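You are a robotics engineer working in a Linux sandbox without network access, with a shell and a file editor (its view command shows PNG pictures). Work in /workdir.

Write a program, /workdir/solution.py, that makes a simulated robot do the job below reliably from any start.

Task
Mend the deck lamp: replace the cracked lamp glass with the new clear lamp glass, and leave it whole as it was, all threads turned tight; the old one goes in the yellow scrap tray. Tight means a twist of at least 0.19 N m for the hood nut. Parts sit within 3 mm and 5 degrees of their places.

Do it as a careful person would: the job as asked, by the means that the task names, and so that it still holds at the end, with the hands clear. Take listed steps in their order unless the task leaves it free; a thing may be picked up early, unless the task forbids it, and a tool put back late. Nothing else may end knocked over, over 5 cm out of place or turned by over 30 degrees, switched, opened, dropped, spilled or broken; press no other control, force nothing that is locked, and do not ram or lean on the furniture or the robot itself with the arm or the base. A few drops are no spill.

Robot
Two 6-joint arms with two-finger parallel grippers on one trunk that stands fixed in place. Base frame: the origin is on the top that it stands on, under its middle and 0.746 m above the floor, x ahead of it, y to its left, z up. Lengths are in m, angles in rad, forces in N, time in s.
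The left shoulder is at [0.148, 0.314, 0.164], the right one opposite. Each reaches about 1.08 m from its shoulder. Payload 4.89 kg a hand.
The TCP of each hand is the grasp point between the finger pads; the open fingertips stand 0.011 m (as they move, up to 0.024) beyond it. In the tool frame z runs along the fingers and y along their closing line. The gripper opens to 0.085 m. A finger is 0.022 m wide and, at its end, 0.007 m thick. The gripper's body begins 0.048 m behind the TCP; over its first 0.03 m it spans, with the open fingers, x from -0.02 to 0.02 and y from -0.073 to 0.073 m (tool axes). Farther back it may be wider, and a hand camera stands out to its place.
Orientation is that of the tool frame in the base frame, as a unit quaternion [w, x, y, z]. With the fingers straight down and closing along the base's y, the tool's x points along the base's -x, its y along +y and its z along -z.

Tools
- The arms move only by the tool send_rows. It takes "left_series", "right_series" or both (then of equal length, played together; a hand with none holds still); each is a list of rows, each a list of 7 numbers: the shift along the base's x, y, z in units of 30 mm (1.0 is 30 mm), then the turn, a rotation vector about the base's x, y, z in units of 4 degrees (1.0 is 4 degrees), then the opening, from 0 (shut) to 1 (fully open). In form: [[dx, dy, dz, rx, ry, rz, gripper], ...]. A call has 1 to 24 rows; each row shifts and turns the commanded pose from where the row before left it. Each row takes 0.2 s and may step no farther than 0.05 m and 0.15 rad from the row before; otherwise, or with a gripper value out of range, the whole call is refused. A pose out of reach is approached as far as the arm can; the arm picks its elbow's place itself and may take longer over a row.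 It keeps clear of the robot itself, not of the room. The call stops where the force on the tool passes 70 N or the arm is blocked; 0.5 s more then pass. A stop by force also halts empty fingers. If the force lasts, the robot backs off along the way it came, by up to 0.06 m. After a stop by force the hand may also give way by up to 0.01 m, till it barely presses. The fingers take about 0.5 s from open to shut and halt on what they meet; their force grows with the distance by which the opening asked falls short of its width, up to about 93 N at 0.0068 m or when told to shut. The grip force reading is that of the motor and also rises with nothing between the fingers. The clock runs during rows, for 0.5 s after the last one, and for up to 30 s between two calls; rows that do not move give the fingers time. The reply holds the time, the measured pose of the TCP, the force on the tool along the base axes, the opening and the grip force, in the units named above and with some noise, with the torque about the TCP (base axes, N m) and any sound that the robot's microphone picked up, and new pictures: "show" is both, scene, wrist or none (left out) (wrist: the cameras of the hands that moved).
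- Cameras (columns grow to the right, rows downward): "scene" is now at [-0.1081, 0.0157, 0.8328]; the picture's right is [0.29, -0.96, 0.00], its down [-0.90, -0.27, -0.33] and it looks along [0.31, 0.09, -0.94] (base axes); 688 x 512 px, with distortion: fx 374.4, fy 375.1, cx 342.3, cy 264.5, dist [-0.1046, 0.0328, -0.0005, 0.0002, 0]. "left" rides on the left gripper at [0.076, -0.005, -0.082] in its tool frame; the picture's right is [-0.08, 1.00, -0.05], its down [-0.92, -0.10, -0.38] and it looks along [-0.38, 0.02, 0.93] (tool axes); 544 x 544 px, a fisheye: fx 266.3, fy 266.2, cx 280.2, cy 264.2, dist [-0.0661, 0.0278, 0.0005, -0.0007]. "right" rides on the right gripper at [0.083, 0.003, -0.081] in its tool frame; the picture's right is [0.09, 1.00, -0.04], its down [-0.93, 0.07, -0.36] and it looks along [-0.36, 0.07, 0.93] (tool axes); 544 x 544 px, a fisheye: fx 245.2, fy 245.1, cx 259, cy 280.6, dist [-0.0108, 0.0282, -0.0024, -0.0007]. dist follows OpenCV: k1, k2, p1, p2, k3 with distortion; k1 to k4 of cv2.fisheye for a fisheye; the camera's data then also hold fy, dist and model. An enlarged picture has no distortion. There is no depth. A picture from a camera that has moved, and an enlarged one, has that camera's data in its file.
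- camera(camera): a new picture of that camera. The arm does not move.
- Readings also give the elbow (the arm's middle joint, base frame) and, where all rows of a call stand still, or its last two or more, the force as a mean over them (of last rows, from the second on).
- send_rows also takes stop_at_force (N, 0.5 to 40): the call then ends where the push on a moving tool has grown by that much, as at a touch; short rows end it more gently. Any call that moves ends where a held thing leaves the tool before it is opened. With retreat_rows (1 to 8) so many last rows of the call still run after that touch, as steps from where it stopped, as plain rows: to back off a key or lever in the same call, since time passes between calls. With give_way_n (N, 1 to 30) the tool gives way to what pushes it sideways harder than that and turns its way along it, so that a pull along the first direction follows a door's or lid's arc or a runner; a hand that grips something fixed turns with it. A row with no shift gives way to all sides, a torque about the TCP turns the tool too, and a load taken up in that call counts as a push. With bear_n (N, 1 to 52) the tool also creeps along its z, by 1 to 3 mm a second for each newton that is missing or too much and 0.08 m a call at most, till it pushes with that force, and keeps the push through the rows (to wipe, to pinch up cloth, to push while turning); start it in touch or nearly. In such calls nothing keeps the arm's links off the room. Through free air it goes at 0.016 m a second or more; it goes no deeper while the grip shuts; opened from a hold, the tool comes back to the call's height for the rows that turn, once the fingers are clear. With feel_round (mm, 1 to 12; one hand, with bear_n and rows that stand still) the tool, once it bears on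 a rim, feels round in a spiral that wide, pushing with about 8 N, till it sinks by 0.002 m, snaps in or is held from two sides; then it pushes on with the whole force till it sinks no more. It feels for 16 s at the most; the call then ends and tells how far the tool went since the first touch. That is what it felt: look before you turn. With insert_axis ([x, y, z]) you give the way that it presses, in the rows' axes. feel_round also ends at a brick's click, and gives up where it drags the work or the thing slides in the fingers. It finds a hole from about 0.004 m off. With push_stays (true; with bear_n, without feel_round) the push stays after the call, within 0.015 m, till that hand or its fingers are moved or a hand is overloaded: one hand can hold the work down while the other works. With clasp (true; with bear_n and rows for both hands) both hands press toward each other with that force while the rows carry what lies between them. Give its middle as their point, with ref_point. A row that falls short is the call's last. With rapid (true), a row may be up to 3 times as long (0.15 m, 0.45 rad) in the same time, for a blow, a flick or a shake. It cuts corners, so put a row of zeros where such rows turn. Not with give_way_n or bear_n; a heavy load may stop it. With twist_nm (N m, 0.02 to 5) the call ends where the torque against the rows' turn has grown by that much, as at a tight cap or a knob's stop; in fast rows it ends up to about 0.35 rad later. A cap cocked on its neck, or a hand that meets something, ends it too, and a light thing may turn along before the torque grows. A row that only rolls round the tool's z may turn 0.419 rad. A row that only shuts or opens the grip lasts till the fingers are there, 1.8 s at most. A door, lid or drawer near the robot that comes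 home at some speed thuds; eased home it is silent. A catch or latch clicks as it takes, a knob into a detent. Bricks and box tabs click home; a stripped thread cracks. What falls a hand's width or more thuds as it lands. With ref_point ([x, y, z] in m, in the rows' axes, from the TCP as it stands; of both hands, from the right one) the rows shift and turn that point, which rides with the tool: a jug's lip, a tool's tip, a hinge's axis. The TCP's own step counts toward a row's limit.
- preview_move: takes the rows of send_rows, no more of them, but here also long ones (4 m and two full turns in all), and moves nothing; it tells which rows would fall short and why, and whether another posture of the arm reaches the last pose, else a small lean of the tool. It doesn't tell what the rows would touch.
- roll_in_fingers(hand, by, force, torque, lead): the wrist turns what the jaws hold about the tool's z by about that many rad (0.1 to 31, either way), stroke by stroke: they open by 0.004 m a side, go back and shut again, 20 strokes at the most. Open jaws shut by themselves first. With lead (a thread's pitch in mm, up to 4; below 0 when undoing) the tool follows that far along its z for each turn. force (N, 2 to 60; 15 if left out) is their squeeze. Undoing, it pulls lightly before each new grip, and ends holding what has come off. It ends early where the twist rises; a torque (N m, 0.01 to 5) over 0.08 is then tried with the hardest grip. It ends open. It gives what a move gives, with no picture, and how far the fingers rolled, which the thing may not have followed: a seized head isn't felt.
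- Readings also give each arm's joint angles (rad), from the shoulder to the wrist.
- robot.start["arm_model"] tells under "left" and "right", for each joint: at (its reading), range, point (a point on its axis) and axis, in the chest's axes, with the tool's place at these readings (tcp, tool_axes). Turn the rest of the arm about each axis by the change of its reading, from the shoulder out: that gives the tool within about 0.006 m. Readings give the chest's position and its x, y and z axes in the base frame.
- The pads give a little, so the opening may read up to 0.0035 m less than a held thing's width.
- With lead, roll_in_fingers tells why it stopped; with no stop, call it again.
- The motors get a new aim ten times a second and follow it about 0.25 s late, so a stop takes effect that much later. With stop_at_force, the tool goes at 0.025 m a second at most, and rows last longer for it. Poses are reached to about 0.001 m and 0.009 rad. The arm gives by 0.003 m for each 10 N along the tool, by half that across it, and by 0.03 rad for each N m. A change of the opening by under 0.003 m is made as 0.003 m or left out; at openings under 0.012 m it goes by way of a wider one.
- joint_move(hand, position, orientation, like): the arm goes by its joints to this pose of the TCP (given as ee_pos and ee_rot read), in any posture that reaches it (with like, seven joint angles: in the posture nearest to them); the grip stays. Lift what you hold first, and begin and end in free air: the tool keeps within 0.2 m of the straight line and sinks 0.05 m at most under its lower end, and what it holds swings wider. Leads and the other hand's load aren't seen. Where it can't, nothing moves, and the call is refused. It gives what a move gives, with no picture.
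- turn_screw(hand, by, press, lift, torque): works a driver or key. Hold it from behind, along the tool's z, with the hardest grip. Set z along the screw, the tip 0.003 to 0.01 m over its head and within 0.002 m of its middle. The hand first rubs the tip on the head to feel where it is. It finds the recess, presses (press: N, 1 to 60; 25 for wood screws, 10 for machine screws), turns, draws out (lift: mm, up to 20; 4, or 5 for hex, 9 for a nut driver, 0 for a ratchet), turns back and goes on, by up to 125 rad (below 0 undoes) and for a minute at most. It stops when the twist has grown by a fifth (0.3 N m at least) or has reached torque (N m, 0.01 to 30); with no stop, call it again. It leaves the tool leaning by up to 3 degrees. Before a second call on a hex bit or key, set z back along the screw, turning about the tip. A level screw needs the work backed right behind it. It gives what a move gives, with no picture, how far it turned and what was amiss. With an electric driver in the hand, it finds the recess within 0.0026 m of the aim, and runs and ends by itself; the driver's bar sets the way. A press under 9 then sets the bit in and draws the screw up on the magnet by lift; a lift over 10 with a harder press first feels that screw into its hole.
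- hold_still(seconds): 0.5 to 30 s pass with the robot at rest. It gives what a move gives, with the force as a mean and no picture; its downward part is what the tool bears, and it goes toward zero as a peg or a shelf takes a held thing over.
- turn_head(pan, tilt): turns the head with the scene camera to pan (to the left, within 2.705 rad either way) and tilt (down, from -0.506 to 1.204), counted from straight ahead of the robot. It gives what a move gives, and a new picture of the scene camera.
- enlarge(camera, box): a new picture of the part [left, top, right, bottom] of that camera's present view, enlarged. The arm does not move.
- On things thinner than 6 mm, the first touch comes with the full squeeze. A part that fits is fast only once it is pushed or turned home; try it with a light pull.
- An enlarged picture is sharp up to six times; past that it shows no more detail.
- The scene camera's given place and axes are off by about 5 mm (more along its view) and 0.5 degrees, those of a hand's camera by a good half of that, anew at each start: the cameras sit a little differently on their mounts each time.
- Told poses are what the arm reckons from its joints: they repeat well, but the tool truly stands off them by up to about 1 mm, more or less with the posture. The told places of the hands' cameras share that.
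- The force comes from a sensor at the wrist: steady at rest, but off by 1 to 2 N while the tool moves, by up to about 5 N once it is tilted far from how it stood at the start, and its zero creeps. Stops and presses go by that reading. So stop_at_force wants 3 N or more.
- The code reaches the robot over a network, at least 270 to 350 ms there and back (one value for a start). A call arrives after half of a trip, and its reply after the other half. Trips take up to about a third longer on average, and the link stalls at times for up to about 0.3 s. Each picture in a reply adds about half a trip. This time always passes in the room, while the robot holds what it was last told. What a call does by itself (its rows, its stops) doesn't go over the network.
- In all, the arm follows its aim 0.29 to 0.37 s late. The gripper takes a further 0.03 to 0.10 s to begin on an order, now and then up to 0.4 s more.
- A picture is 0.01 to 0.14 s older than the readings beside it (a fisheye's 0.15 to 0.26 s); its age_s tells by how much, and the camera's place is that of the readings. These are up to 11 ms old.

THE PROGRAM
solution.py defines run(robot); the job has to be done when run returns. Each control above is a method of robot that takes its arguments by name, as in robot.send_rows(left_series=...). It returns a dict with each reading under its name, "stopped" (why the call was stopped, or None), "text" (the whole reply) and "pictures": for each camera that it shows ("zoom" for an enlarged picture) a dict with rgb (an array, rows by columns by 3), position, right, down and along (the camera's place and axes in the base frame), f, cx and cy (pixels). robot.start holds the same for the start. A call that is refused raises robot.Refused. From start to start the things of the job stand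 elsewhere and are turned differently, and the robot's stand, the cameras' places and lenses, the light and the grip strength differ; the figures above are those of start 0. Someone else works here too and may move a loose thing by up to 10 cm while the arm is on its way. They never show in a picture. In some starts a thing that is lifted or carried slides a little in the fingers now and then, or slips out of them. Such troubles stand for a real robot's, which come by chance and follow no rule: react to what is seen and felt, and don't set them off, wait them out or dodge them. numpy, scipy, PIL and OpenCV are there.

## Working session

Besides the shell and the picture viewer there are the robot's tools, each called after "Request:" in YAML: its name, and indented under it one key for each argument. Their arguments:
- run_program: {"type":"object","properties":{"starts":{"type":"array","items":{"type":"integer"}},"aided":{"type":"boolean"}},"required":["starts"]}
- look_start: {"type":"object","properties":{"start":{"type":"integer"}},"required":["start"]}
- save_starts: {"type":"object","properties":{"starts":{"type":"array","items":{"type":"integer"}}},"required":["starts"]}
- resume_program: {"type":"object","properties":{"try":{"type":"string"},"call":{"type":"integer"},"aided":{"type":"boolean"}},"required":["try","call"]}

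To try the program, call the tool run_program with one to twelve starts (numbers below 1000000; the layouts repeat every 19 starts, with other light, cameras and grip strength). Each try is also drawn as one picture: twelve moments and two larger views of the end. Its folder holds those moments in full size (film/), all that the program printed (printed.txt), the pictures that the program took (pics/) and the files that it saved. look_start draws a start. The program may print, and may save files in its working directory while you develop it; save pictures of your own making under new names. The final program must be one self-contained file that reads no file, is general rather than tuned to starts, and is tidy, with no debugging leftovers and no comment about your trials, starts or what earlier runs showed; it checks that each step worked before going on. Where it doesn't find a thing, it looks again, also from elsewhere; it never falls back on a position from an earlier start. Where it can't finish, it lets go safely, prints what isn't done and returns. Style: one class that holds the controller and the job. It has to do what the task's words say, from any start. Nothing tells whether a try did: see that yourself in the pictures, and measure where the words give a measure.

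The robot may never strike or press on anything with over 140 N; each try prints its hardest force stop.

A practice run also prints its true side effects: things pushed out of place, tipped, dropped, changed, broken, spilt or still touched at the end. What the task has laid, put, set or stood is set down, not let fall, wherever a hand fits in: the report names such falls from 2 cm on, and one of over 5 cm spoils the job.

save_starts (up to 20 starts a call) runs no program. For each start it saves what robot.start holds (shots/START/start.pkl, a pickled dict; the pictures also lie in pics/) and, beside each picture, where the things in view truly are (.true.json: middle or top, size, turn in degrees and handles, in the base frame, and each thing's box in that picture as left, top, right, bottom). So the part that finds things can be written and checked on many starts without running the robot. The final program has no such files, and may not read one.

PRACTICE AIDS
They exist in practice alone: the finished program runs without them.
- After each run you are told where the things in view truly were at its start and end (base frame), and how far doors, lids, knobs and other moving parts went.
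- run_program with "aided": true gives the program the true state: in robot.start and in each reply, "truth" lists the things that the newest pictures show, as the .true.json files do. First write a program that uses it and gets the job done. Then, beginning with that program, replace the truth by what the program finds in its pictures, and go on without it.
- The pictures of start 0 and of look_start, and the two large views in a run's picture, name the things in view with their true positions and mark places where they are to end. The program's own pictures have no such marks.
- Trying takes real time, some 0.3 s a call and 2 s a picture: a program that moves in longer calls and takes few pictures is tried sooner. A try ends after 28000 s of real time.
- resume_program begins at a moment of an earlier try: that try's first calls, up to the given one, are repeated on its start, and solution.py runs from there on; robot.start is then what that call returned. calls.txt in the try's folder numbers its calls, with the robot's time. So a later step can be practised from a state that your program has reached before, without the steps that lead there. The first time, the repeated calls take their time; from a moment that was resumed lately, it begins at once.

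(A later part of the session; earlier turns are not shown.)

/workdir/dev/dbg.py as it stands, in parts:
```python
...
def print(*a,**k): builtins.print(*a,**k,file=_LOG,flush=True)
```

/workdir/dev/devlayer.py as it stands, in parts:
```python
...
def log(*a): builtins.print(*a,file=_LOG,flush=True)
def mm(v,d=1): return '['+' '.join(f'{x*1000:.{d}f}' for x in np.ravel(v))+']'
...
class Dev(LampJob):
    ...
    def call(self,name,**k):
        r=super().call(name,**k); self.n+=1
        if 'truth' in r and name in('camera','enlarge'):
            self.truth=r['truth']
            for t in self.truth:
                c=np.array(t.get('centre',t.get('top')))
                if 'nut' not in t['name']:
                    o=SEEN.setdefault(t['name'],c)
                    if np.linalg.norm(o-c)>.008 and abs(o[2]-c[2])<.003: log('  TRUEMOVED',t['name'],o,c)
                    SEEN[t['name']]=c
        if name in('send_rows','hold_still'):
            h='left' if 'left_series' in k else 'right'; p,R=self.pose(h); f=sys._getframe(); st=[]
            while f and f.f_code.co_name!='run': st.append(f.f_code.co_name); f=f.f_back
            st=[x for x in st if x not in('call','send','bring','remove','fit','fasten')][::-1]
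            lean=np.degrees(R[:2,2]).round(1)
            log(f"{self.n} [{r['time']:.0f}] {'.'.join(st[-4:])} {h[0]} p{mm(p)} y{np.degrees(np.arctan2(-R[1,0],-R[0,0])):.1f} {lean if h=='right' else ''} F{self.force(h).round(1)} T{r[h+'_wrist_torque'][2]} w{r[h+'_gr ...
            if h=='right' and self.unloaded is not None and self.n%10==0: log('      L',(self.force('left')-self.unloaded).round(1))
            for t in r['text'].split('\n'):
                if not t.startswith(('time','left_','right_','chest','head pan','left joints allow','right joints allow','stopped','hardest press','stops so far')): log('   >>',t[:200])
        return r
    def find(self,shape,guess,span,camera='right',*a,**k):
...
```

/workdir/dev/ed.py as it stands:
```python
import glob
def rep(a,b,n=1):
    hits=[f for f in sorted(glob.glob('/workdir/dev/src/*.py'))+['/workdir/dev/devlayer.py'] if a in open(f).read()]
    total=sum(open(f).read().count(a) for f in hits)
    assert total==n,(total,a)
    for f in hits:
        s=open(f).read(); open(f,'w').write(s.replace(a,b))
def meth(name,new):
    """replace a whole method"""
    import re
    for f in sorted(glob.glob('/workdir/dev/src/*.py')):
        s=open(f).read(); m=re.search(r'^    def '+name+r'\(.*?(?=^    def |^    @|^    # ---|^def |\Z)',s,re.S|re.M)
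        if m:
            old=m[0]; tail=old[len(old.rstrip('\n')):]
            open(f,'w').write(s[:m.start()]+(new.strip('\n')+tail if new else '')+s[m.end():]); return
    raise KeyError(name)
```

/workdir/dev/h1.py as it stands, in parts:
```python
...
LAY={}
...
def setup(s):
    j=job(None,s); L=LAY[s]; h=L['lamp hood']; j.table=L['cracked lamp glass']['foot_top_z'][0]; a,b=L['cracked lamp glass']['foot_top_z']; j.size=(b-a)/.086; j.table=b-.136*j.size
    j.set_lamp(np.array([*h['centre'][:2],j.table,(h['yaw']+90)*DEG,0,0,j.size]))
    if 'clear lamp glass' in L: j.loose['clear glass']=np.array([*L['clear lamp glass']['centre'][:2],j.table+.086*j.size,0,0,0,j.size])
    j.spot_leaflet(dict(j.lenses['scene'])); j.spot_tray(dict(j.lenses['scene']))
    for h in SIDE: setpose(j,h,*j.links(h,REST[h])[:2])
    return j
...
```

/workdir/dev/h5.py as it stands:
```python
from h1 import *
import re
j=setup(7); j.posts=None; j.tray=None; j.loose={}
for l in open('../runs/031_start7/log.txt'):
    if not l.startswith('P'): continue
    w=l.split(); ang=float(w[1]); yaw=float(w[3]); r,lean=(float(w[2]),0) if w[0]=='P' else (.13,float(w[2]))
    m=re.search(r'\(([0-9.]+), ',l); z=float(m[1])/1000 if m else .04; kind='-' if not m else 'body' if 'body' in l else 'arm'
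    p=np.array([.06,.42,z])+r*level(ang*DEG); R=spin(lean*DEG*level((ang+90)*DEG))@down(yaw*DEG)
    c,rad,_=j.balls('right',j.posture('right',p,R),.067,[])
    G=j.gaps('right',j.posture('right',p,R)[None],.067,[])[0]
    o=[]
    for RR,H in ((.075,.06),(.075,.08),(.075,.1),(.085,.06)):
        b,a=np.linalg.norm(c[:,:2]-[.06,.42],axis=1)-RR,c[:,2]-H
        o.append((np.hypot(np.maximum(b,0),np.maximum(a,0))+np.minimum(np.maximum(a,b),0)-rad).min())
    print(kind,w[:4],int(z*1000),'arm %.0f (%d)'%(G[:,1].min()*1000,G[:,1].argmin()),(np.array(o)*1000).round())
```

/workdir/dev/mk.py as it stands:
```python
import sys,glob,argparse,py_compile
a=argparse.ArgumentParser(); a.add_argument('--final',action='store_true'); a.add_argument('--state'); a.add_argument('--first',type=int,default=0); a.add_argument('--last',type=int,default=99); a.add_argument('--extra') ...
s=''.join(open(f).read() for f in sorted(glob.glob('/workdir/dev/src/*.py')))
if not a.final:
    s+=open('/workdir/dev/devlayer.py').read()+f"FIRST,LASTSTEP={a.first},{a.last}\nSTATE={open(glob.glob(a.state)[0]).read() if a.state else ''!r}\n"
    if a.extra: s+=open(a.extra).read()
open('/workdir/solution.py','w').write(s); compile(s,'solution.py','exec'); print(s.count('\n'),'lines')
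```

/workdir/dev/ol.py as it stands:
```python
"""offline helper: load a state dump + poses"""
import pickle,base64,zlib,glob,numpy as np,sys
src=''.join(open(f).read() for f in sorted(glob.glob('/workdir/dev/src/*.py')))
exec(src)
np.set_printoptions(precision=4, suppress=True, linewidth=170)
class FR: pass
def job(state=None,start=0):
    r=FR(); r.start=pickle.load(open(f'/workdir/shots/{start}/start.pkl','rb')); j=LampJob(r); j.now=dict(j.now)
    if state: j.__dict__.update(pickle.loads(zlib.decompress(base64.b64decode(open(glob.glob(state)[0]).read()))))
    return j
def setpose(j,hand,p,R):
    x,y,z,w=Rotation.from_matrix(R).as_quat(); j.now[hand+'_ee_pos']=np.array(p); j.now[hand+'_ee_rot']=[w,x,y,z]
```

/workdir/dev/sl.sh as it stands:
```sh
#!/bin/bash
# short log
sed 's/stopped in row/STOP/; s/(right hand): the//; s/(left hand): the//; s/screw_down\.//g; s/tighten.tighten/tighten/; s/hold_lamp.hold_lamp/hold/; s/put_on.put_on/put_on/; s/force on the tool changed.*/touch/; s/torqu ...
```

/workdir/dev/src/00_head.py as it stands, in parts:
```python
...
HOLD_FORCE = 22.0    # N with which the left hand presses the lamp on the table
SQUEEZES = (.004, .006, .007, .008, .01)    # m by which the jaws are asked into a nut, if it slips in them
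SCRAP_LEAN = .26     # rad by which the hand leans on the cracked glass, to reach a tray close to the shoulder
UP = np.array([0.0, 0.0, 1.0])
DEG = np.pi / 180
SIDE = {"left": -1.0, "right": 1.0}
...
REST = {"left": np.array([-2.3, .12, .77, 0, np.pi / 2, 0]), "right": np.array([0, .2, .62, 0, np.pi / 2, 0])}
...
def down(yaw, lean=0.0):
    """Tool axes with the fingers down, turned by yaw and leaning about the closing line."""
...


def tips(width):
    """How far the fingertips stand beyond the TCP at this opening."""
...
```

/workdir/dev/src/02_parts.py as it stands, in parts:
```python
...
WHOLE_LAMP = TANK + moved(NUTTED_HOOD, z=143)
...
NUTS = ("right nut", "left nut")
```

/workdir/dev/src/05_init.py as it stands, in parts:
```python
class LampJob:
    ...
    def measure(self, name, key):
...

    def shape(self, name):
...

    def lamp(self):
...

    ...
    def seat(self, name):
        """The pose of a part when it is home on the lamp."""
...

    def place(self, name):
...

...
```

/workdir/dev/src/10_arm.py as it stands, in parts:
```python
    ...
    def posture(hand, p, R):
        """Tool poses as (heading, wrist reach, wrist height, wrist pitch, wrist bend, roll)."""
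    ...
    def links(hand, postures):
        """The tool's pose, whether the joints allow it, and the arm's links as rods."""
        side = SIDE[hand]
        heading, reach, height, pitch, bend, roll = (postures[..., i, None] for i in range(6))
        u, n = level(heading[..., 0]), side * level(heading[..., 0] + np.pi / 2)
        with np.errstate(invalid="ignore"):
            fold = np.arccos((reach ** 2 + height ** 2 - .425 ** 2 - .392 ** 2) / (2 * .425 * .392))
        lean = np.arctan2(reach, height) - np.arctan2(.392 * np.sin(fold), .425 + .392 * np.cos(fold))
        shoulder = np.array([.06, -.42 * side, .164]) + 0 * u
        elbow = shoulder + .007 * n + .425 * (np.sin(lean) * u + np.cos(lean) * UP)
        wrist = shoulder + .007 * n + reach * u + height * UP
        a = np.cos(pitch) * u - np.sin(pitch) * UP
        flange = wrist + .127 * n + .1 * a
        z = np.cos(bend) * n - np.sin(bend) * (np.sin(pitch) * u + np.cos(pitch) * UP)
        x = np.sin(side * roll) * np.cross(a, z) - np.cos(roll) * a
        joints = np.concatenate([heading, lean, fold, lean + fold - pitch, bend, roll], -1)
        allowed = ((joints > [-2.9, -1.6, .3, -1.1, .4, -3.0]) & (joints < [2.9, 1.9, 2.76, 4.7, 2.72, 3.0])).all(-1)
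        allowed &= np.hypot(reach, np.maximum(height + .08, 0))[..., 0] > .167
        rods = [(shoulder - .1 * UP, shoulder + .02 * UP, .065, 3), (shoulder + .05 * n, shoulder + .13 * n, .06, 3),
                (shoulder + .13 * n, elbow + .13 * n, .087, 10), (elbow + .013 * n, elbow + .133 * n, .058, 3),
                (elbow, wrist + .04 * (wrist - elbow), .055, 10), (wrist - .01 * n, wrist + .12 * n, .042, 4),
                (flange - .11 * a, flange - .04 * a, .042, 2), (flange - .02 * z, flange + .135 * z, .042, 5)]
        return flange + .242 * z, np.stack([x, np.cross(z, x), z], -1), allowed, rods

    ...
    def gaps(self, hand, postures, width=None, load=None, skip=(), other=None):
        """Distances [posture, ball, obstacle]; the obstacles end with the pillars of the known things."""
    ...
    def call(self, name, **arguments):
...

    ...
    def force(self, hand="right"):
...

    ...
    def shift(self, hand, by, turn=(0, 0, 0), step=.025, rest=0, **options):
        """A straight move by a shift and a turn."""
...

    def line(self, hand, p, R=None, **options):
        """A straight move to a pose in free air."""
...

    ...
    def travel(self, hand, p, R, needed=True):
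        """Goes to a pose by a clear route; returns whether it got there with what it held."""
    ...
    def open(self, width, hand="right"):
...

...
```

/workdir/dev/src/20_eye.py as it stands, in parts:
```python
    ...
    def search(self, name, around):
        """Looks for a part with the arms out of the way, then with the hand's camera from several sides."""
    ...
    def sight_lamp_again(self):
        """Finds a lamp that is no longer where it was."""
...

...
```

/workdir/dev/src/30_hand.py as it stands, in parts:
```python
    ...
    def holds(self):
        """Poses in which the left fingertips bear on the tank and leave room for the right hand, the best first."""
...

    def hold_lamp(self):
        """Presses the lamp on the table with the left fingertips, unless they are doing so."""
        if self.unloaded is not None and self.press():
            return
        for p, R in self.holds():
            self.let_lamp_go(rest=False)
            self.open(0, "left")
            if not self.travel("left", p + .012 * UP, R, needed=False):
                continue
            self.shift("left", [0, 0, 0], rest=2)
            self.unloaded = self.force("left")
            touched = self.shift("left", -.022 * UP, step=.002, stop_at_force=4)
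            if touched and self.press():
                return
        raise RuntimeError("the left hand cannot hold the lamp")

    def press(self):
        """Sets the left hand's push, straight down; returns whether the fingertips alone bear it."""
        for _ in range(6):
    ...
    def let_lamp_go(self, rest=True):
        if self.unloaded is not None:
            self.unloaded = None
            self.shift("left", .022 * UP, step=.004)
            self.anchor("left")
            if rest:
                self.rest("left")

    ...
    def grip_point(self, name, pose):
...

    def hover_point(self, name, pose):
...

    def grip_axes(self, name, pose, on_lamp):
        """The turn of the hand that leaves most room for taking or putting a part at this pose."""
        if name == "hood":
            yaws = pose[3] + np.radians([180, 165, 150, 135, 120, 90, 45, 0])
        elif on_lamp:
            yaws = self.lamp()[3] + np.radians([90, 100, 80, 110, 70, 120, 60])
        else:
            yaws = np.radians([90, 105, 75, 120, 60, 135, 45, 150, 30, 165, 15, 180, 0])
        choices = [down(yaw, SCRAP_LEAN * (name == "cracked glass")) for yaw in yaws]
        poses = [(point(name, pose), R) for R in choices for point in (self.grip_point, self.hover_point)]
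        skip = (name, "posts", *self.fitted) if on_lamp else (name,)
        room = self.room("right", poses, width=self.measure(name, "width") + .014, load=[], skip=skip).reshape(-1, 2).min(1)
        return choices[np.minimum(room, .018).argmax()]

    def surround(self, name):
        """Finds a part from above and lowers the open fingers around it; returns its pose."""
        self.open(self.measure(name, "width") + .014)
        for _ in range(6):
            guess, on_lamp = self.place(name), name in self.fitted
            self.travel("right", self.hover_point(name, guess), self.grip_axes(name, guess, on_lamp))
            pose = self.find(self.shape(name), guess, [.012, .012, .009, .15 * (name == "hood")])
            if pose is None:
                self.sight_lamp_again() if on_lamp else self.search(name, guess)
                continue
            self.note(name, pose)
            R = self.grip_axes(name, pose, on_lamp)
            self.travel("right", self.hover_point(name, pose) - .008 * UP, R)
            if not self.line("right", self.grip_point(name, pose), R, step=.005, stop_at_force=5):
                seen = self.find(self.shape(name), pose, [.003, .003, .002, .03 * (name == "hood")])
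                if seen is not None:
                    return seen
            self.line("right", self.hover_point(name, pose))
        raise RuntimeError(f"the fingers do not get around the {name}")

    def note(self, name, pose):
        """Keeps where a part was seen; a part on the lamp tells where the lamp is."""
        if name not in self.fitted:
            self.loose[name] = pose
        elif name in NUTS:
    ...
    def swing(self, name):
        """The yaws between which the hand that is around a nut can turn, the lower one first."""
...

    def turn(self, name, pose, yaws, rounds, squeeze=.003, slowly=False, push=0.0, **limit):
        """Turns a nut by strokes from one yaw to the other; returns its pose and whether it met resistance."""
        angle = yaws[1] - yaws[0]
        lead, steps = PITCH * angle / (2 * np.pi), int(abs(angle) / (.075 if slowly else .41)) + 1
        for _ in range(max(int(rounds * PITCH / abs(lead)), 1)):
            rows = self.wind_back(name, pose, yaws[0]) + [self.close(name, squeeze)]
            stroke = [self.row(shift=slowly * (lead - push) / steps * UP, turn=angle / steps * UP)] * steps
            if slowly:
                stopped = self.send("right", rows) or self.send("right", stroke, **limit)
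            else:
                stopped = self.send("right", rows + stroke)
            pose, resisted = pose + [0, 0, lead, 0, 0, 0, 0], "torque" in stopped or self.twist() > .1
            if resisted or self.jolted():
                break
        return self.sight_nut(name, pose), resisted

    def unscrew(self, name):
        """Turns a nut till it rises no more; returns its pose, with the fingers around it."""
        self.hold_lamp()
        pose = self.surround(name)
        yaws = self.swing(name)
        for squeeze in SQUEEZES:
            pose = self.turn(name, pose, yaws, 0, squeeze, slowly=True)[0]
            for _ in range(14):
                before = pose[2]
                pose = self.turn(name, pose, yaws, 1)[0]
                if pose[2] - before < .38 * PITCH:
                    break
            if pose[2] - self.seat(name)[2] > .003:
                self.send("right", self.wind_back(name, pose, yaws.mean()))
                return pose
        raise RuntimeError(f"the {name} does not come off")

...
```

```bash
cd /workdir/runs; awk '/^=== 11/,/^=== 12/' 030_start25/log.txt | ../dev/sl.sh | cut -c1-150 | head -120
```

```text
=== 11 screw on the right nut
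313 [670] hold.open l p[-186.7 345.0 692.7] y-131.4 F[ 0.2 -0.7 -1.3] T0.01 w0.0 g47 
314 [676] hold.travel l p[-41.0 141.0 195.9] y107.3 F[-2.5 -2. 0.9] T0.26 w0.0 g46 
315 [678] hold.travel l p[64.8 152.6 75.1] y88.5 F[-2.2 -2.2 1.4] T0.32 w0.0 g47 
316 [680] hold.shift l p[64.8 152.7 75.2] y88.6 F[-2.2 -2. 1.5] T0.29 w0.0 g46 
317 [683] hold.shift l p[65.0 152.3 62.2] y88.5 F[-2.7 -2.6 3.2] T0.35 w0.0 g47 STOP 10 touch
318 [684] hold.press.shift l p[64.7 152.2 62.0] y88.4 F[-4.8 1.1 25.3] T0.44 w0.0 g46 
319 [686] hold.press.shift l p[64.7 152.3 62.0] y88.4 F[-1.9 -2.4 21.7] T0.37 w0.0 g46 
 HOLD [-1.818 0.164 0.032 0.045 2.575 -2.742]
320 [688] surround.open r p[134.9 138.2 231.9] y-179.3 F[ 0.3 -0.3 -0.4] T0.0 w41.6 g0 
 L [ 0.4 -0.3 20.2]
321 [692] surround.travel r p[199.8 -0.1 53.1] y89.8 F[0.2 0.3 0.3] T0.02 w41.6 g0 
322 FIND NUT r ok 0.77 [200.2 -0.2 10.7] d[0.0 -0.5 0.0] err[0.2 -0.2 -0.3] y9 t0
323 [694] surround.travel r p[199.6 0.1 45.6] y90.0 F[ 0.5 -0.1 0.5] T0.01 w41.6 g0 
324 [696] surround.line.shift r p[199.7 -0.1 23.2] y90.0 F[ 0.1 -0.5 0.4] T0.02 w41.6 g0 
325 FIND NUT r ok 0.86 [200.1 0.2 11.2] d[-0.1 0.4 0.5] err[0.1 0.2 0.2] y9 t0
326 [698] lift r p[199.6 -0.2 23.2] y90.0 F[ 0.2 -0.3 0.6] T0.03 w27.5 g28 
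327 [699] lift.shift r p[200.5 -0.2 31.1] y90.0 F[ 0.5 -0.8 -0.5] T-0.01 w27.5 g29 
328 [700] lift.shift r p[200.1 -0.2 42.8] y90.0 F[ 0.5 -0.6 -1. ] T0.0 w27.5 g28 
329 [703] put_on.carry.travel r p[135.2 74.9 207.7] y91.0 F[ 0.1 -0.5 -0.8] T0.01 w27.5 g28 
330 FIND NUT r ok 0.79 [135.2 75.0 195.5] a[-89.0 -0.0 -0.0] s1.004 d[-0.4 -0.3 -0.1] err[0.2 0.0 -0.5] y10 t0
331 FIND HOODED_LAMP r ok 0.35 [135.3 137.5 -4.6] d[0.5 -0.1 0.0] err[1.3 -0.5 0.0] y-89 t0
332 FIND POST r ok 0.77 [135.8 74.7 153.0] d[-0.6 -0.1 0.0] 
333 [706] put_on.lower.line.shift r p[135.1 74.8 207.6] y91.0 F[ 0.2 -0.6 -0.7] T0.01 w27.5 g28 
334 [708] put_on.lower.line.shift r p[135.9 75.0 181.7] y91.0 F[ 0.5 -0.2 -0.6] T0.01 w27.5 g28 
335 [711] put_on.lower.shift r p[135.6 74.9 174.0] y91.0 F[ 0.8 -0.5 0.4] T0.02 w27.5 g27 STOP 8 touch
336 [712] put_on.release.open r p[135.6 74.9 174.0] y90.5 F[ 0.7 -0.2 0.4] T0.02 w37.6 g0 
337 [713] sight_nut.open r p[135.6 74.9 174.0] y90.5 F[ 0.7 -0.2 0.4] T0.02 w37.6 g0 
338 FIND NUT r ok 0.83 [135.5 75.0 161.5] d[-0.3 0.2 -0.1] err[0.5 -0.0 -0.5] y11 t0
 SWING [ 43. 139.]
341 [717] turn r p[135.5 74.9 174.0] y139.0 F[ 0.1 -0.4 0.3] T0.03 w28.0 g17 
342 [723] turn r p[135.4 74.9 173.8] y42.7 F[ 0.3 -0.2 0. ] T0.03 w28.0 g17 
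343 [724] turn.sight_nut.open r p[135.4 75.0 173.7] y42.7 F[ 0.5 -0.2 0.2] T0.02 w36.0 g0 
344 FIND NUT r ok 0.84 [135.4 74.8 161.7] d[-0.1 -0.2 0.4] err[0.4 -0.2 -0.3] y-85 t0
345 [728] turn r p[135.4 75.0 174.7] y138.9 F[ 0.8 -0.6 0. ] T0.01 w28.0 g17 
346 [734] turn r p[135.5 75.0 174.4] y42.9 F[ 0.3 0. -0.1] T0.0 w28.0 g16 
347 [736] turn.sight_nut.open r p[135.5 75.0 175.3] y42.9 F[ 0.7 -0.2 -0.5] T0.01 w36.5 g0 
348 FIND NUT r ok 0.84 [135.6 75.0 161.0] d[0.2 0.1 -0.5] err[0.6 -0.0 -1.0] y179 t0
349 [741] turn r p[135.5 74.9 174.9] y42.8 F[ 0.7 -0.4 0.2] T0.01 w28.0 g16 
350 [745] turn r p[135.3 74.7 174.6] y42.7 F[ 0.8 -0.8 0.1] T0.02 w27.2 g15 
 L [-0.1 -0.2 0.7]
351 [750] turn r p[135.4 74.7 174.1] y42.9 F[ 0.7 -0.4 0.7] T0.02 w26.4 g16 
352 [754] turn r p[135.1 74.4 174.1] y43.1 F[ 0.5 -0.4 -0.2] T0.02 w26.4 g5 
353 [755] turn.sight_nut.open r p[135.1 74.4 174.1] y43.1 F[ 0.8 -0.2 0.2] T0.01 w36.0 g0 
354 FIND NUT r ok 0.80 [135.5 74.6 160.1] d[-0.1 -0.3 0.2] err[0.5 -0.4 -0.9] y154 t0
355 [760] turn r p[135.1 74.4 173.7] y42.9 F[ 0.6 -0.1 0.2] T0.01 w27.2 g17 
356 [764] turn r p[135.2 74.5 173.7] y43.1 F[ 0.7 -0.3 0. ] T0.0 w27.5 g16 
357 [769] turn r p[135.2 74.4 173.1] y42.6 F[0.3 0.1 0.4] T0.03 w28.0 g16 
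358 [773] turn r p[135.2 74.5 172.6] y42.9 F[ 0.2 -1.3 0.6] T0.01 w28.0 g16 
359 [774] turn.sight_nut.open r p[135.2 74.5 172.6] y43.1 F[ 0.5 -0.5 0.2] T0.01 w36.5 g0 
360 FIND NUT r ok 0.80 [135.3 74.6 158.8] d[-0.2 -0.0 -0.2] err[0.3 -0.4 -0.2] y130 t0
361 [779] turn r p[135.2 74.5 172.6] y42.8 F[ 0.9 -0.6 0.4] T0.01 w27.5 g17 
362 [784] turn r p[135.1 74.4 172.1] y42.7 F[ 0.7 -0.1 0.4] T0.02 w26.9 g16 
363 [788] turn r p[135.1 74.5 171.7] y42.9 F[ 0.4 -0.6 -0.2] T0.03 w25.9 g2 
364 [792] turn r p[135.1 74.5 171.2] y43.1 F[1.1 0.2 0. ] T0.0 w26.9 g16 
365 [794] turn.sight_nut.open r p[135.2 74.5 172.4] y42.9 F[ 0.7 -0.3 -0.3] T0.01 w36.0 g0 
366 FIND NUT r ok 0.81 [135.2 74.3 157.6] d[-0.1 -0.3 -0.1] err[0.2 -0.7 -0.4] y105 t0
367 [799] turn r p[135.1 74.2 170.7] y43.1 F[ 1.1 -0.2 -0.2] T0.0 w27.5 g16 
368 [804] turn r p[135.0 74.0 172.1] y43.1 F[ 0. -0.7 3.3] T-0.01 w28.0 g17 
369 [809] turn r p[134.8 73.9 170.3] y43.1 F[0.4 0.5 0.3] T0.02 w28.0 g16 
370 [813] turn r p[135.0 74.2 170.3] y42.8 F[ 1. -0.5 0.1] T0.01 w28.0 g16 
 L [0.1 0. 0.4]
371 [814] turn.sight_nut.open r p[135.0 74.2 170.2] y42.9 F[ 1.1 -0.3 0. ] T0.01 w36.0 g0 
372 FIND NUT r ok 0.80 [135.0 74.1 156.8] d[-0.2 -0.1 0.2] err[-0.0 0.1 -0.2] y81 t0
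373 [819] turn r p[135.0 74.1 170.2] y42.8 F[ 0.4 -0.3 0.5] T0.02 w27.2 g16 
374 [824] turn r p[135.0 74.1 169.6] y42.9 F[0.6 0.1 0. ] T0.0 w26.4 g8 
375 [828] turn r p[134.9 74.1 169.8] y42.8 F[ 0.7 -0.5 0.3] T0.03 w27.2 g16 STOP 13 held thing left the tool; the comm
376 [833] turn r p[135.2 73.8 168.1] y42.8 F[0.9 0. 0.5] T0.02 w25.9 g28 
377 [834] turn.sight_nut.open r p[135.2 73.8 168.1] y42.8 F[ 0.7 -0.1 0.2] T0.01 w36.0 g0 
378 FIND NUT r ok 0.80 [134.9 73.9 155.3] d[-0.0 -0.2 -0.4] err[-0.1 -0.1 -0.7] y67 t0
379 [840] turn r p[135.2 73.8 167.7] y42.8 F[ 0.8 -0.3 0. ] T0.02 w26.4 g17 
380 [844] turn r p[134.7 73.7 167.5] y42.8 F[ 0.6 -0.7 0.2] T-0.01 w27.2 g16 
 L [ 0.1 -0.2 0.5]
381 [848] turn r p[134.7 73.7 167.1] y42.8 F[0.7 0. 0.4] T-0.01 w28.0 g17 
382 [850] turn.sight_nut.open r p[134.7 73.7 167.1] y42.9 F[0.5 0. 0.2] T0.01 w36.0 g0 
383 FIND NUT r ok 0.80 [134.7 73.9 154.4] d[-0.2 0.0 -0.1] err[-0.3 -0.1 -0.6] y139 t0
384 [854] turn r p[134.6 73.9 166.9] y138.8 F[0.6 0. 1.1] T0.01 w28.0 g17 
385 [859] turn r p[134.7 73.9 166.6] y43.1 F[1.3 0.3 0.3] T0.0 w28.0 g17 
386 [860] turn.sight_nut.open r p[134.7 73.9 166.5] y43.1 F[1.4 0.1 0.3] T0.02 w36.5 g0 
387 FIND NUT r ok 0.78 [134.9 74.0 154.4] d[0.2 0.0 0.2] err[-0.1 -0.0 -0.6] y44 t0
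388 [864] turn r p[134.6 73.8 167.2] y139.1 F[0.7 0. 0.5] T0.0 w28.0 g16 
389 [870] turn r p[134.5 73.8 166.9] y43.3 F[0.6 0.5 0.5] T-0.02 w28.0 g16 
390 [871] turn.sight_nut.open r p[134.5 73.8 166.8] y43.3 F[0.7 0.4 0.3] T0.01 w36.5 g0 
 L [ 0.1 -0.2 0.4]
391 FIND NUT r ok 0.79 [134.8 73.7 153.8] d[-0.1 -0.2 -0.3] err[-0.2 -0.3 -1.2] y-52 t0
392 [875] turn r p[134.4 73.7 166.8] y139.1 F[ 0.7 -0.4 0.7] T-0.01 w27.5 g16 
393 [877] turn r p[134.5 73.6 166.6] y107.5 F[ 1.1 -0.5 0.4] T-0.04 w27.2 g15 STOP 9 TWIST
394 [879] turn.sight_nut.open r p[134.5 73.6 166.6] y107.5 F[ 0.8 -0.1 0.2] T0.0 w36.5 g0 
395 FIND NUT r ok 0.82 [134.5 73.6 153.8] d[-0.4 -0.2 0.2] err[-0.5 -0.4 -0.2] y-86 t0
396 [881] hold.press.shift l p[64.6 152.4 61.7] y88.1 F[-5.5 1.5 24.3] T0.41 w0.0 g46 
397 [883] hold.press.shift l p[64.5 152.4 61.7] y88.0 F[-2.8 -1.5 24.5] T0.37 w0.0 g46 
 HOLD [-1.828 0.165 0.03 0.058 2.592 -2.727]
 SWING [ 41. 137.]
400 [885] tighten r p[134.4 73.6 166.6] y137.5 F[ 0.4 -0.5 0.1] T0.01 w36.5 g0 
 L [-0.4 0.3 22.9]
401 [886] tighten r p[134.5 73.6 166.7] y137.4 F[ 0.8 -0.1 1.1] T0.01 w28.0 g22 
402 [887] tighten.shift r p[134.5 73.6 166.6] y134.8 F[ 0.8 -0.2 2.8] T0.22 w28.0 g22 
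403 [888] tighten.shift r p[134.4 73.7 166.6] y131.8 F[1. 0.2 0.1] T0.17 w28.0 g21 
404 [890] tighten.shift r p[134.4 73.7 166.6] y128.8 F[1. 0.1 0.5] T0.14 w27.5 g20 
405 [891] tighten.shift r p[134.4 73.7 166.6] y125.9 F[ 0.9 -0.5 0.8] T0.1 w27.2 g18 
406 [892] tighten.shift r p[134.4 73.7 166.6] y122.5 F[1.3 0.2 0.2] T0.08 w26.9 g17 
407 [893] tighten.sight_nut.open r p[134.4 73.7 166.6] y122.5 F[1.2 0.1 0.1] T0.0 w36.5 g0 
408 FIND NUT r ok 0.82 [134.6 73.6 154.0] d[0.1 0.0 0.2] err[-0.4 -0.4 -0.0] y-86 t0
409 [895] tighten r p[134.4 73.7 166.6] y137.5 F[1.1 0.2 0. ] T0.01 w36.5 g0 
410 [897] tighten r p[134.4 73.7 166.7] y137.5 F[0.9 0.2 0.4] T-0.01 w28.0 g34 
 L [-0.3 0.5 22.9]
411 [898] tighten.shift r p[134.4 73.7 166.7] y135.0 F[1.2 0.6 0.2] T0.33 w28.0 g34 
412 [899] tighten.shift r p[134.3 73.7 166.7] y132.2 F[ 0.7 -0.5 0.6] T0.33 w28.0 g34 
413 [900] tighten.sight_nut.open r p[134.3 73.7 166.7] y131.6 F[ 0.9 -0.1 0.4] T0.0 w36.0 g0 
414 FIND NUT r ok 0.83 [134.6 73.5 153.8] d[0.0 -0.1 -0.2] err[-0.4 -0.5 -0.2] y-90 t0
415 [902] tighten.line.shift r p[134.5 73.4 196.1] y131.6 F[ 1.1 -0.2 0. ] T0.0 w36.0 g0 
=== 12 screw on the left nut
```

```bash
cd /workdir/dev; grep -l bear_n *.py; cat > x_push.py <<'E'
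def post(self):
    def L(t): log('LEFT',t,(self.force('left')-self.unloaded).round(1),mm(self.pose('left')[0]))
    def touch():
        self.open(.014)
        self.travel("right", self.seat(NUTS[0])[:3] + (tips(.014) + .006) * UP, down(self.lamp()[3] + np.pi / 2)); L('travel')
        self.shift("right", -.014 * UP, step=.0012, stop_at_force=3); L('touch')
        self.shift("right", .02 * UP); L('after')
    p,R=self.holds()[0]
    self.open(0,'left'); self.travel('left',p+.012*UP,R); self.shift("left", [0, 0, 0], rest=2)
    self.unloaded=self.force('left')
    self.shift("left", -.022 * UP, step=.002, stop_at_force=4); L('contact')
    try:
        self.shift('left',[0,0,0],rest=8,bear_n=22,insert_axis=[0,0,-1],push_stays=True); L('bear')
        self.call('hold_still',seconds=3); L('still')
        touch()
        self.call('hold_still',seconds=20); L('still')
        pose=self.surround(NUTS[0]); L('surround')
        yaws=self.swing(NUTS[0])[::-1]
        self.turn(NUTS[0],pose,yaws,0,.0045,slowly=True,twist_nm=.15); L('twist')
        self.find(WHOLE_LAMP,self.lamp(),[.01,.01,0,.1],'scene')
        self.shift('left',.022*UP,step=.004); L('up')
    except self.robot.Refused as e: log('REFUSED',e)
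E
python3 mk.py --last 4 --extra x_push.py
```

```text
e4.py
1398 lines
```

Request:
run_program:
  starts: [7,25]
  aided: true

```text
start 7: the program ran to its end; ended at 137 s after 63 calls; force stops 0; side effects: none; picture: runs/032_start7/film.png
truly, at the start (base frame, m): clear lamp glass middle [0.075, 0.229, 0.033], turned -85.0 degrees; lamp hood middle [0.138, 0.04, 0.135], turned -94.0 degrees; hood nut middle [0.142, 0.094, 0.125], turned -94.0 degrees; hood nut middle [0.134, -0.014, 0.125], turned -94.0 degrees; cracked lamp glass middle [0.138, 0.04, 0.076], turned -94.0 degrees; yellow scrap tray top [0.057, -0.234, -0.001], turned -96.0 degrees
truly, at the end (base frame, m): clear lamp glass middle [0.075, 0.229, 0.033], turned -85.0 degrees; lamp hood middle [0.138, 0.04, 0.135], turned -94.0 degrees; hood nut middle [0.142, 0.094, 0.125], turned -94.0 degrees; hood nut middle [0.135, -0.014, 0.125], turned -94.0 degrees; cracked lamp glass middle [0.138, 0.04, 0.076], turned -94.0 degrees; yellow scrap tray top [0.057, -0.234, -0.001], turned -96.0 degrees; deck lamp middle [0.138, 0.04, 0.063], turned -94.0 degrees; leaflet middle [0.345, 0.145, 0.124], turned -91.0 degrees; scrap tray middle [0.057, -0.234, 0.009], turned -96.0 degrees
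The lamp is mended and the cracked glass is in the tray.

start 25: the program ran to its end; ended at 132 s after 64 calls; force stops 0; side effects: none; picture: runs/032_start25/film.png
truly, at the start (base frame, m): clear lamp glass middle [0.172, 0.339, 0.04], turned -89.0 degrees; lamp hood middle [0.134, 0.138, 0.158], turned -89.0 degrees; hood nut middle [0.133, 0.201, 0.147], turned -89.0 degrees; hood nut middle [0.135, 0.076, 0.147], turned -89.0 degrees; cracked lamp glass middle [0.134, 0.138, 0.089], turned -89.0 degrees; yellow scrap tray top [0.138, -0.152, 0.0], turned -89.0 degrees; leaflet middle [0.433, 0.142, 0.13], turned -89.0 degrees
truly, at the end (base frame, m): clear lamp glass middle [0.172, 0.339, 0.04], turned -89.0 degrees; lamp hood middle [0.134, 0.138, 0.158], turned -89.0 degrees; hood nut middle [0.133, 0.201, 0.147], turned -89.0 degrees; hood nut middle [0.135, 0.075, 0.147], turned -93.0 degrees; cracked lamp glass middle [0.134, 0.138, 0.089], turned -89.0 degrees; yellow scrap tray top [0.138, -0.152, 0.0], turned -89.0 degrees; deck lamp middle [0.134, 0.138, 0.075], turned -89.0 degrees; scrap tray middle [0.138, -0.152, 0.012], turned -89.0 degrees; leaflet middle [0.433, 0.142, 0.13], turned -89.0 degrees
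The lamp is mended and the cracked glass is in the tray.
```

```bash
cd /workdir/runs; for s in 7 25; do awk '/^=== 99/,0' 032_start$s/log.txt | ../dev/sl.sh | cut -c1-250; done
```

```text
=== 99 post
38 [72] <lambda>.post.open l p[-185.5 345.4 692.0] y-131.8 F[ 0.6 -0.7 -0.4] T0.01 w0.0 g63 
39 [78] <lambda>.post.travel l p[-24.8 93.2 188.6] y-150.0 F[-0.7 -0.1 -0.5] T0.03 w0.0 g64 
40 [81] <lambda>.post.travel l p[87.7 73.3 70.6] y-141.3 F[-1.9 -0.1 -0.3] T0.1 w0.0 g64 
41 [83] <lambda>.post.shift l p[87.5 73.2 70.5] y-141.2 F[-1.8 0.1 -0.3] T0.09 w0.0 g63 
42 [85] <lambda>.post.shift l p[87.5 73.2 57.9] y-141.2 F[-1.5 0.3 0.2] T0.02 w0.0 g63 STOP 9 touch
LEFT contact [0.3 0.2 0.5] [87.5 73.2 57.9]
43 [88] <lambda>.post.shift l p[87.3 73.6 57.3] y-140.7 F[-1.3 2. 20.2] T0.02 w0.0 g63 
LEFT bear [ 0.4 2. 20.5] [87.3 73.6 57.3]
44 [92] <lambda>.post r p[359.9 -286.0 541.4] y0.1 F[-0.1 0.3 -0.3] T0.0 w50.4 g0 
LEFT still [ 0.7 1.2 21.1] [87.2 73.6 57.3]
45 [93] <lambda>.post.touch.open r p[359.9 -286.0 541.4] y0.1 F[-0.1 0.3 -0.3] T0.0 w14.3 g0 
46 [97] <lambda>.post.touch.travel r p[134.2 -14.3 161.7] y85.9 F[0.5 0.4 0.5] T0.0 w14.3 g0 
LEFT travel [ 0.9 1.1 21.3] [87.2 73.6 57.3]
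47 [99] <lambda>.post.touch.shift r p[134.5 -14.1 156.4] y85.9 F[0.6 0. 0.4] T0.01 w14.3 g0 STOP 7 touch
LEFT touch [ 0.4 1.2 21.4] [87.2 73.6 57.3]
48 [100] <lambda>.post.touch.shift r p[134.3 -14.4 176.7] y85.9 F[ 0. 0.2 -0.2] T-0.02 w14.3 g0 
LEFT after [ 0.5 1.4 21.4] [87.2 73.6 57.3]
49 [121] <lambda>.post r p[134.4 -14.2 176.4] y85.9 F[-0. -0. -0.4] T-0.02 w14.3 g0 
LEFT still [ 0.4 1.1 21.2] [87.2 73.6 57.3]
50 [122] <lambda>.post.surround.open r p[134.4 -14.2 176.4] y85.9 F[-0. -0. -0.4] T-0.02 w38.5 g0 
 L [ 0.3 1.1 21.2]
51 [124] <lambda>.post.surround.travel r p[134.9 -13.1 174.5] y86.4 F[-0.1 -0.2 0.2] T0.0 w38.5 g0 
52 FIND NUT r ok 0.85 [134.8 -13.8 132.2] d[0.1 -0.1 -0.4] err[0.8 0.2 0.2] y-94 t0
53 [125] <lambda>.post.surround.travel r p[134.8 -13.8 166.1] y86.4 F[ 0. 0.1 -0.1] T0.01 w38.5 g0 
54 [127] post.surround.line.shift r p[134.6 -13.8 146.0] y86.4 F[0.3 0. 0.2] T0.01 w38.5 g0 
55 FIND NUT r ok 0.85 [134.7 -13.6 132.3] d[-0.1 0.2 0.1] err[0.7 0.4 0.3] y-94 t0
LEFT surround [ 0.4 0.9 21.4] [87.2 73.6 57.3]
 SWING [ 38. 134.]
58 [131] <lambda>.post.turn r p[134.4 -14.0 146.1] y134.5 F[-0.2 -0.2 0.2] T0.01 w23.9 g30 
59 [132] <lambda>.post.turn r p[134.3 -14.0 146.0] y133.9 F[-0.8 0.2 0.1] T-0.33 w23.9 g30 STOP 2 TWIST
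60 [134] post.turn.sight_nut.open r p[134.4 -13.9 146.0] y134.4 F[-0.1 0.2 -0. ] T0.0 w32.0 g0 
 L [ 0.2 0.9 21.2]
61 FIND NUT r ok 0.79 [134.5 -13.2 132.5] d[-0.2 0.3 0.5] err[-0.5 0.8 0.5] y-94 t0
LEFT twist [ 0.2 0.9 21.2] [87.2 73.6 57.3]
62 FIND WHOLE_LAMP s NONE 0.35 [138.6 40.2 -3.8] d[0.3 -0.2 0.0] err[0.6 0.2 0.8] y-94 t0
63 [137] <lambda>.post.shift l p[87.7 73.0 72.5] y-140.7 F[-1.4 0.3 -0.5] T0.01 w0.0 g63 
LEFT up [ 0.4 0.2 -0.2] [87.7 73.0 72.5]
=== 99 post
39 [67] <lambda>.post.open l p[-186.4 345.7 691.7] y-131.8 F[-0.4 -0. -0.5] T0.0 w0.0 g42 
40 [73] <lambda>.post.travel l p[-113.6 62.5 167.1] y-13.2 F[-2.8 -2.3 2.1] T0.38 w0.0 g41 
41 [75] <lambda>.post.travel l p[64.9 152.9 75.1] y-6.9 F[-2.3 -2.5 1.9] T0.37 w0.0 g42 
42 [77] <lambda>.post.shift l p[64.9 152.9 75.1] y-6.9 F[-2.2 -2.4 1.8] T0.35 w0.0 g42 
43 [79] <lambda>.post.shift l p[64.9 152.8 64.3] y-6.9 F[-2.3 -2.6 2.4] T0.32 w0.0 g42 STOP 8 touch
LEFT contact [-0.1 -0.2 0.6] [64.9 152.8 64.3]
44 [82] <lambda>.post.shift l p[64.7 152.8 64.0] y-6.7 F[-3.7 1.6 20.6] T0.34 w0.0 g42 
LEFT bear [-1.5 4. 18.8] [64.7 152.8 64.0]
45 [86] <lambda>.post r p[359.7 -286.2 541.9] y-0.2 F[0.1 0.2 0. ] T0.01 w50.4 g0 
LEFT still [-1.4 4.1 20.1] [64.7 152.8 64.0]
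46 [87] <lambda>.post.touch.open r p[359.7 -286.3 541.8] y-0.2 F[0.1 0.2 0. ] T0.01 w14.4 g0 
47 [91] <lambda>.post.touch.travel r p[134.0 74.7 184.7] y90.6 F[ 0.1 -0.4 0.7] T0.01 w14.4 g0 
LEFT travel [-1. 3.5 19.9] [64.7 152.7 64.0]
48 [94] <lambda>.post.touch.shift r p[134.3 74.9 178.2] y90.6 F[0.1 0.1 0.8] T0.02 w14.4 g0 STOP 8 touch
LEFT touch [-1. 3.6 20. ] [64.7 152.7 64.0]
49 [95] <lambda>.post.touch.shift r p[134.2 75.1 198.4] y90.6 F[ 0.2 0. -0.1] T0.0 w14.4 g0 
LEFT after [-1. 3.4 19.9] [64.7 152.7 64.0]
50 [116] <lambda>.post r p[134.2 75.1 198.2] y90.6 F[ 0.2 0. -0.2] T0.0 w14.4 g0 
 L [-1. 3.2 19.8]
LEFT still [-1. 3.2 19.8] [64.7 152.5 64.0]
51 [117] <lambda>.post.surround.open r p[134.2 75.1 198.2] y90.6 F[ 0.2 0. -0.1] T0.0 w42.4 g0 
52 [118] <lambda>.post.surround.travel r p[135.3 75.4 196.0] y91.1 F[-0.2 -0.4 0.5] T0.02 w42.4 g0 
53 FIND NUT r ok 0.84 [135.4 75.3 153.7] d[0.3 0.0 -0.4] err[0.4 0.3 -0.3] y-89 t0
54 [120] <lambda>.post.surround.travel r p[135.3 75.5 187.7] y91.1 F[ 0.1 -0.3 0.7] T0.03 w42.4 g0 
55 [122] post.surround.line.shift r p[135.3 75.3 165.5] y91.1 F[0.1 0.2 0.9] T0.02 w42.4 g0 
56 FIND NUT r ok 0.82 [135.3 75.5 153.8] d[-0.1 0.1 0.1] err[0.3 0.5 -0.2] y-89 t0
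LEFT surround [-1. 3. 19.8] [64.7 152.4 64.0]
 SWING [ 43. 139.]
59 [126] <lambda>.post.turn r p[135.2 75.1 165.6] y139.0 F[-2.8 -1.9 0.8] T0.01 w28.0 g28 
60 [127] <lambda>.post.turn r p[135.3 75.0 165.6] y137.7 F[ 0. -0.1 0.3] T-0.22 w28.0 g28 STOP 2 TWIST
 L [-0.5 2.6 19.6]
61 [128] post.turn.sight_nut.open r p[135.3 75.0 165.6] y138.3 F[0.1 0.2 0.3] T0.02 w36.0 g0 
62 FIND NUT r ok 0.78 [135.1 75.5 153.5] d[-0.2 0.0 -0.0] err[0.1 0.5 -0.5] y-93 t0
LEFT twist [-0.7 2.6 19.6] [64.7 152.4 64.0]
63 FIND WHOLE_LAMP s NONE 0.34 [134.7 137.2 -3.7] d[0.6 -0.7 0.0] err[0.7 -0.8 0.1] y-89 t0
64 [131] <lambda>.post.shift l p[64.8 153.0 81.3] y-6.1 F[-2. -2.3 1.7] T0.33 w0.0 g41 
LEFT up [ 0.2 0.1 -0.1] [64.8 153.0 81.3]
```

```bash
cd /workdir/dev; python3 - <<'E'
from ed import *
meth('hold_lamp','''
    def hold_lamp(self):
        """Presses the lamp on the table with the left fingertips, unless they are doing so."""
        if self.pressing():
            return
        for p, R in self.holds():
            self.let_lamp_go(rest=False)
            self.open(0, "left")
            if not self.travel("left", p + .012 * UP, R, needed=False):
                continue
            self.shift("left", [0, 0, 0], rest=2)
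            self.unloaded = self.force("left")
            if self.shift("left", -.022 * UP, step=.002, stop_at_force=4):
                self.shift("left", [0, 0, 0], rest=8, bear_n=HOLD_FORCE, insert_axis=[0, 0, -1], push_stays=True)
                if self.pressing() and "leant on" not in self.now["text"]:
                    return
        raise RuntimeError("the left hand cannot hold the lamp")
''')
meth('press','''
    def pressing(self):
        return self.unloaded is not None and (self.force("left") - self.unloaded)[2] > .55 * HOLD_FORCE
''')
rep('''            self.unloaded = None
            self.shift("left", .022 * UP, step=.004)''','''            self.unloaded = None
            self.shift("left", .026 * UP, step=.004)''')
rep('squeeze=.003, slowly','squeeze=.0045, slowly')
rep('''        angle = yaws[1] - yaws[0]
''','''        self.hold_lamp()
        angle = yaws[1] - yaws[0]
''')
rep('SQUEEZES = (.004, .006,','SQUEEZES = (.005, .006,')
rep('(shoulder - .1 * UP, shoulder + .02 * UP, .065, 3), (shoulder + .05 * n, shoulder + .13 * n, .06, 3),',
    '(shoulder - .1 * UP, shoulder + .02 * UP, (.09, .07, .065), 3), (shoulder + .05 * n, shoulder + .13 * n, .06, 3),')
rep("SCRAP_LEAN = .26     # rad by which the hand leans on the cracked glass, to reach a tray close to the shoulder",
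    'LEANS = {"cracked glass": [.26], "clear glass": [0, -.2]}    # rad: they keep the wrist off the nearer shoulder')
meth('grip_axes','''
    def grip_axes(self, name, pose, on_lamp, tried=()):
        """The turn of the hand that leaves most room for taking or putting a part at this pose, unlike those tried."""
        if name == "hood":
            yaws = pose[3] + np.radians([180, 165, 150, 135, 120, 90, 45, 0])
        elif on_lamp:
            yaws = self.lamp()[3] + np.radians([90, 100, 80, 110, 70, 120, 60])
        else:
            yaws = np.radians([90, 105, 75, 120, 60, 135, 45, 150, 30, 165, 15, 180, 0])
        choices = [down(yaw, lean) for lean in LEANS.get(name, [0]) for yaw in yaws]
        poses = [(point(name, pose), R) for R in choices for point in (self.grip_point, self.hover_point)]
        skip = (name, "posts", *self.fitted) if on_lamp else (name,)
        room = self.room("right", poses, width=self.measure(name, "width") + .014, load=[], skip=skip).reshape(-1, 2).min(1)
        again = [sum(np.abs(R - old).max() < .1 for old in tried) for R in choices]
        return choices[(np.minimum(room, .018) - .01 * np.array(again)).argmax()]
''')
meth('surround','''
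    def surround(self, name):
        """Finds a part from above and lowers the open fingers around it; returns its pose."""
        self.open(self.measure(name, "width") + .014)
        tried = []
        for _ in range(6):
            guess, on_lamp = self.place(name), name in self.fitted
            self.travel("right", self.hover_point(name, guess), self.grip_axes(name, guess, on_lamp, tried))
            pose = self.find(self.shape(name), guess, [.012, .012, .009, .15 * (name == "hood")])
            if pose is None:
                self.sight_lamp_again() if on_lamp else self.search(name, guess)
                continue
            self.note(name, pose)
            p, R = self.grip_point(name, pose), self.grip_axes(name, pose, on_lamp, tried)
            self.travel("right", self.hover_point(name, pose) - .008 * UP, R)
            if not self.line("right", p, R, step=.005, stop_at_force=5) and np.linalg.norm(self.pose()[0] - p) < .003:
                seen = self.find(self.shape(name), pose, [.003, .003, .002, .03 * (name == "hood")])
                if seen is not None:
                    return seen
            else:
                tried.append(R)
            self.line("right", self.hover_point(name, pose))
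        raise RuntimeError(f"the fingers do not get around the {name}")
''')
E
python3 h5.py | sort | awk '{print $1,$2,$3,$4,$5,$6,$8}' | tr -d "[]'," | awk '$1=="-"&&$7<18 || $1!="-"&&$7>11'
cat > h6.py <<'E'
from h1 import *
for s in LAY:
    j=setup(s); j.fitted=set(); g=j.loose['clear glass']; R=j.grip_axes('clear glass',g,False)
    print(s,np.degrees(np.arctan2(-R[1,0],-R[0,0])).round(),np.degrees(np.arccos(-R[2,2])).round(),j.room('right',[(j.grip_point('clear glass',g),R),(j.hover_point('clear glass',g),R)],width=.067,load=[],skip=['clear glass']))
E
python3 h6.py
```

```text
- P -106 0.145 120 40 5
- P -106 0.145 60 40 11
- P -106 0.145 90 40 12
- P -40 0.134 120 40 3
- P -40 0.134 150 40 0
- P -40 0.145 0 40 -0
- P -40 0.145 120 40 13
- P -40 0.145 150 40 11
- P -40 0.145 179 40 11
- P -69 0.134 120 40 0
- P -69 0.134 90 40 4
- P -69 0.145 120 40 10
- P -69 0.145 150 40 11
- P -69 0.145 90 40 13
- PL -106 10 60 40 14
- PL -106 10 90 40 14
- PL -69 10 120 40 13
- PL -69 10 90 40 16
arm P -106 0.126 30 145 12
body P -106 0.134 30 96 13
body P -69 0.134 150 92 15
0 45.0 11.0 [0.0146 0.0241]
1 120.0 11.0 [0.022  0.0273]
2 90.0 0.0 [0.0626 0.067 ]
3 120.0 0.0 [0.0207 0.0532]
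4 120.0 0.0 [0.0254 0.0295]
5 90.0 0.0 [0.0409 0.0602]
6 120.0 11.0 [0.0244 0.0347]
7 90.0 0.0 [0.0566 0.0628]
8 90.0 0.0 [0.0235 0.0602]
10 90.0 0.0 [0.0415 0.0511]
11 90.0 0.0 [0.0363 0.0683]
12 135.0 11.0 [0.0143 0.0247]
13 120.0 0.0 [0.0261 0.0289]
14 90.0 11.0 [0.0219 0.0233]
15 120.0 0.0 [0.0234 0.0257]
16 105.0 0.0 [0.0269 0.0391]
17 90.0 0.0 [0.0401 0.0518]
18 90.0 0.0 [0.0306 0.0419]
```

```bash
cd /workdir/dev; python3 - <<'E'
from ed import *
rep('(.09, .07, .065)','(.097, .065, .065)')
E
python3 h5.py | sort | awk '{print $1,$2,$3,$4,$5,$6,$8}' | tr -d "[]'," | awk '$1=="-"&&$7<15 || $1!="-"&&$7>7'
cat > h6.py <<'E'
from h1 import *
for s,st in ((0,'../runs/030_start19/state_*_s9.b64'),(12,'../runs/030_start31/state_*_s9.b64')):
    j=job(st,s)
    for h in SIDE: setpose(j,h,*j.links(h,REST[h])[:2])
    g=j.loose['clear glass']; R=j.grip_axes('clear glass',g,False)
    print(s,np.degrees(np.arctan2(-R[1,0],-R[0,0])).round(),np.degrees(np.arccos(-R[2,2])).round(),j.posts)
    for lean in (0,-.1,-.2):
        o=[]
        for yaw in range(30,151,15):
            G=j.gaps('right',j.posture('right',j.grip_point('clear glass',g),down(yaw*DEG,lean))[None],.067,[],['clear glass'])[0]
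            o.append(f"{yaw}:{G[:,1].min()*1000:.0f}/{G[:,8:].min()*1000:.0f}")
        print(lean,*o)
E
python3 h6.py
```

```text
- P -106 0.145 120 40 -2
- P -106 0.145 60 40 4
- P -106 0.145 90 40 5
- P -40 0.134 120 40 -3
- P -40 0.134 150 40 -5
- P -40 0.145 0 40 -1
- P -40 0.145 120 40 6
- P -40 0.145 150 40 4
- P -40 0.145 179 40 4
- P -69 0.134 120 40 -6
- P -69 0.134 90 40 -3
- P -69 0.145 120 40 3
- P -69 0.145 150 40 4
- P -69 0.145 90 40 6
- PL -106 10 60 40 9
- PL -106 10 90 40 9
- PL -69 10 120 40 8
- PL -69 10 90 40 11
- PL -69 20 90 40 14
arm P -106 0.126 30 145 12
arm P -106 0.145 0 139 10
arm P -106 0.145 150 138 9
arm P -106 0.145 179 138 9
body P -69 0.134 150 92 8
0 60.0 11.0 [[0.0426 0.073  0.1314]
 [0.0294 0.1822 0.1314]]
0 30:-5/33 45:7/44 60:7/34 75:5/20 90:7/13 105:6/16 120:-6/28 135:-16/45 150:-22/37
-0.1 30:-3/28 45:9/37 60:18/29 75:17/10 90:19/1 105:8/5 120:-4/21 135:-14/41 150:-22/31
-0.2 30:-1/23 45:11/31 60:20/26 75:26/3 90:19/-10 105:10/-5 120:-2/16 135:-12/35 150:-21/26
12 135.0 11.0 [[0.1426 0.0958 0.1326]
 [0.1388 0.2065 0.1326]]
0 30:-24/11 45:-19/19 60:-10/30 75:1/29 90:8/15 105:4/9 120:4/10 135:9/20 150:-2/36
-0.1 30:-24/9 45:-18/14 60:-8/23 75:3/25 90:16/8 105:16/-0 120:16/1 135:13/15 150:1/30
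-0.2 30:-23/8 45:-16/9 60:-6/17 75:6/23 90:15/2 105:24/-10 120:22/-7 135:13/11 150:3/23
```

```bash
cd /workdir/dev; python3 - <<'E'
from ed import *
rep('(.097, .065, .065)','(.09, .065, .065)')
rep('[0, -.2]}','[0, -.13]}')
E
python3 h6.py | grep -v "^[-0]"; python3 h6.py | head -1; python3 mk.py
```

```text
 [0.0294 0.1822 0.1314]]
12 135.0 7.0 [[0.1426 0.0958 0.1326]
 [0.1388 0.2065 0.1326]]
0 60.0 7.0 [[0.0426 0.073  0.1314]
1375 lines
```

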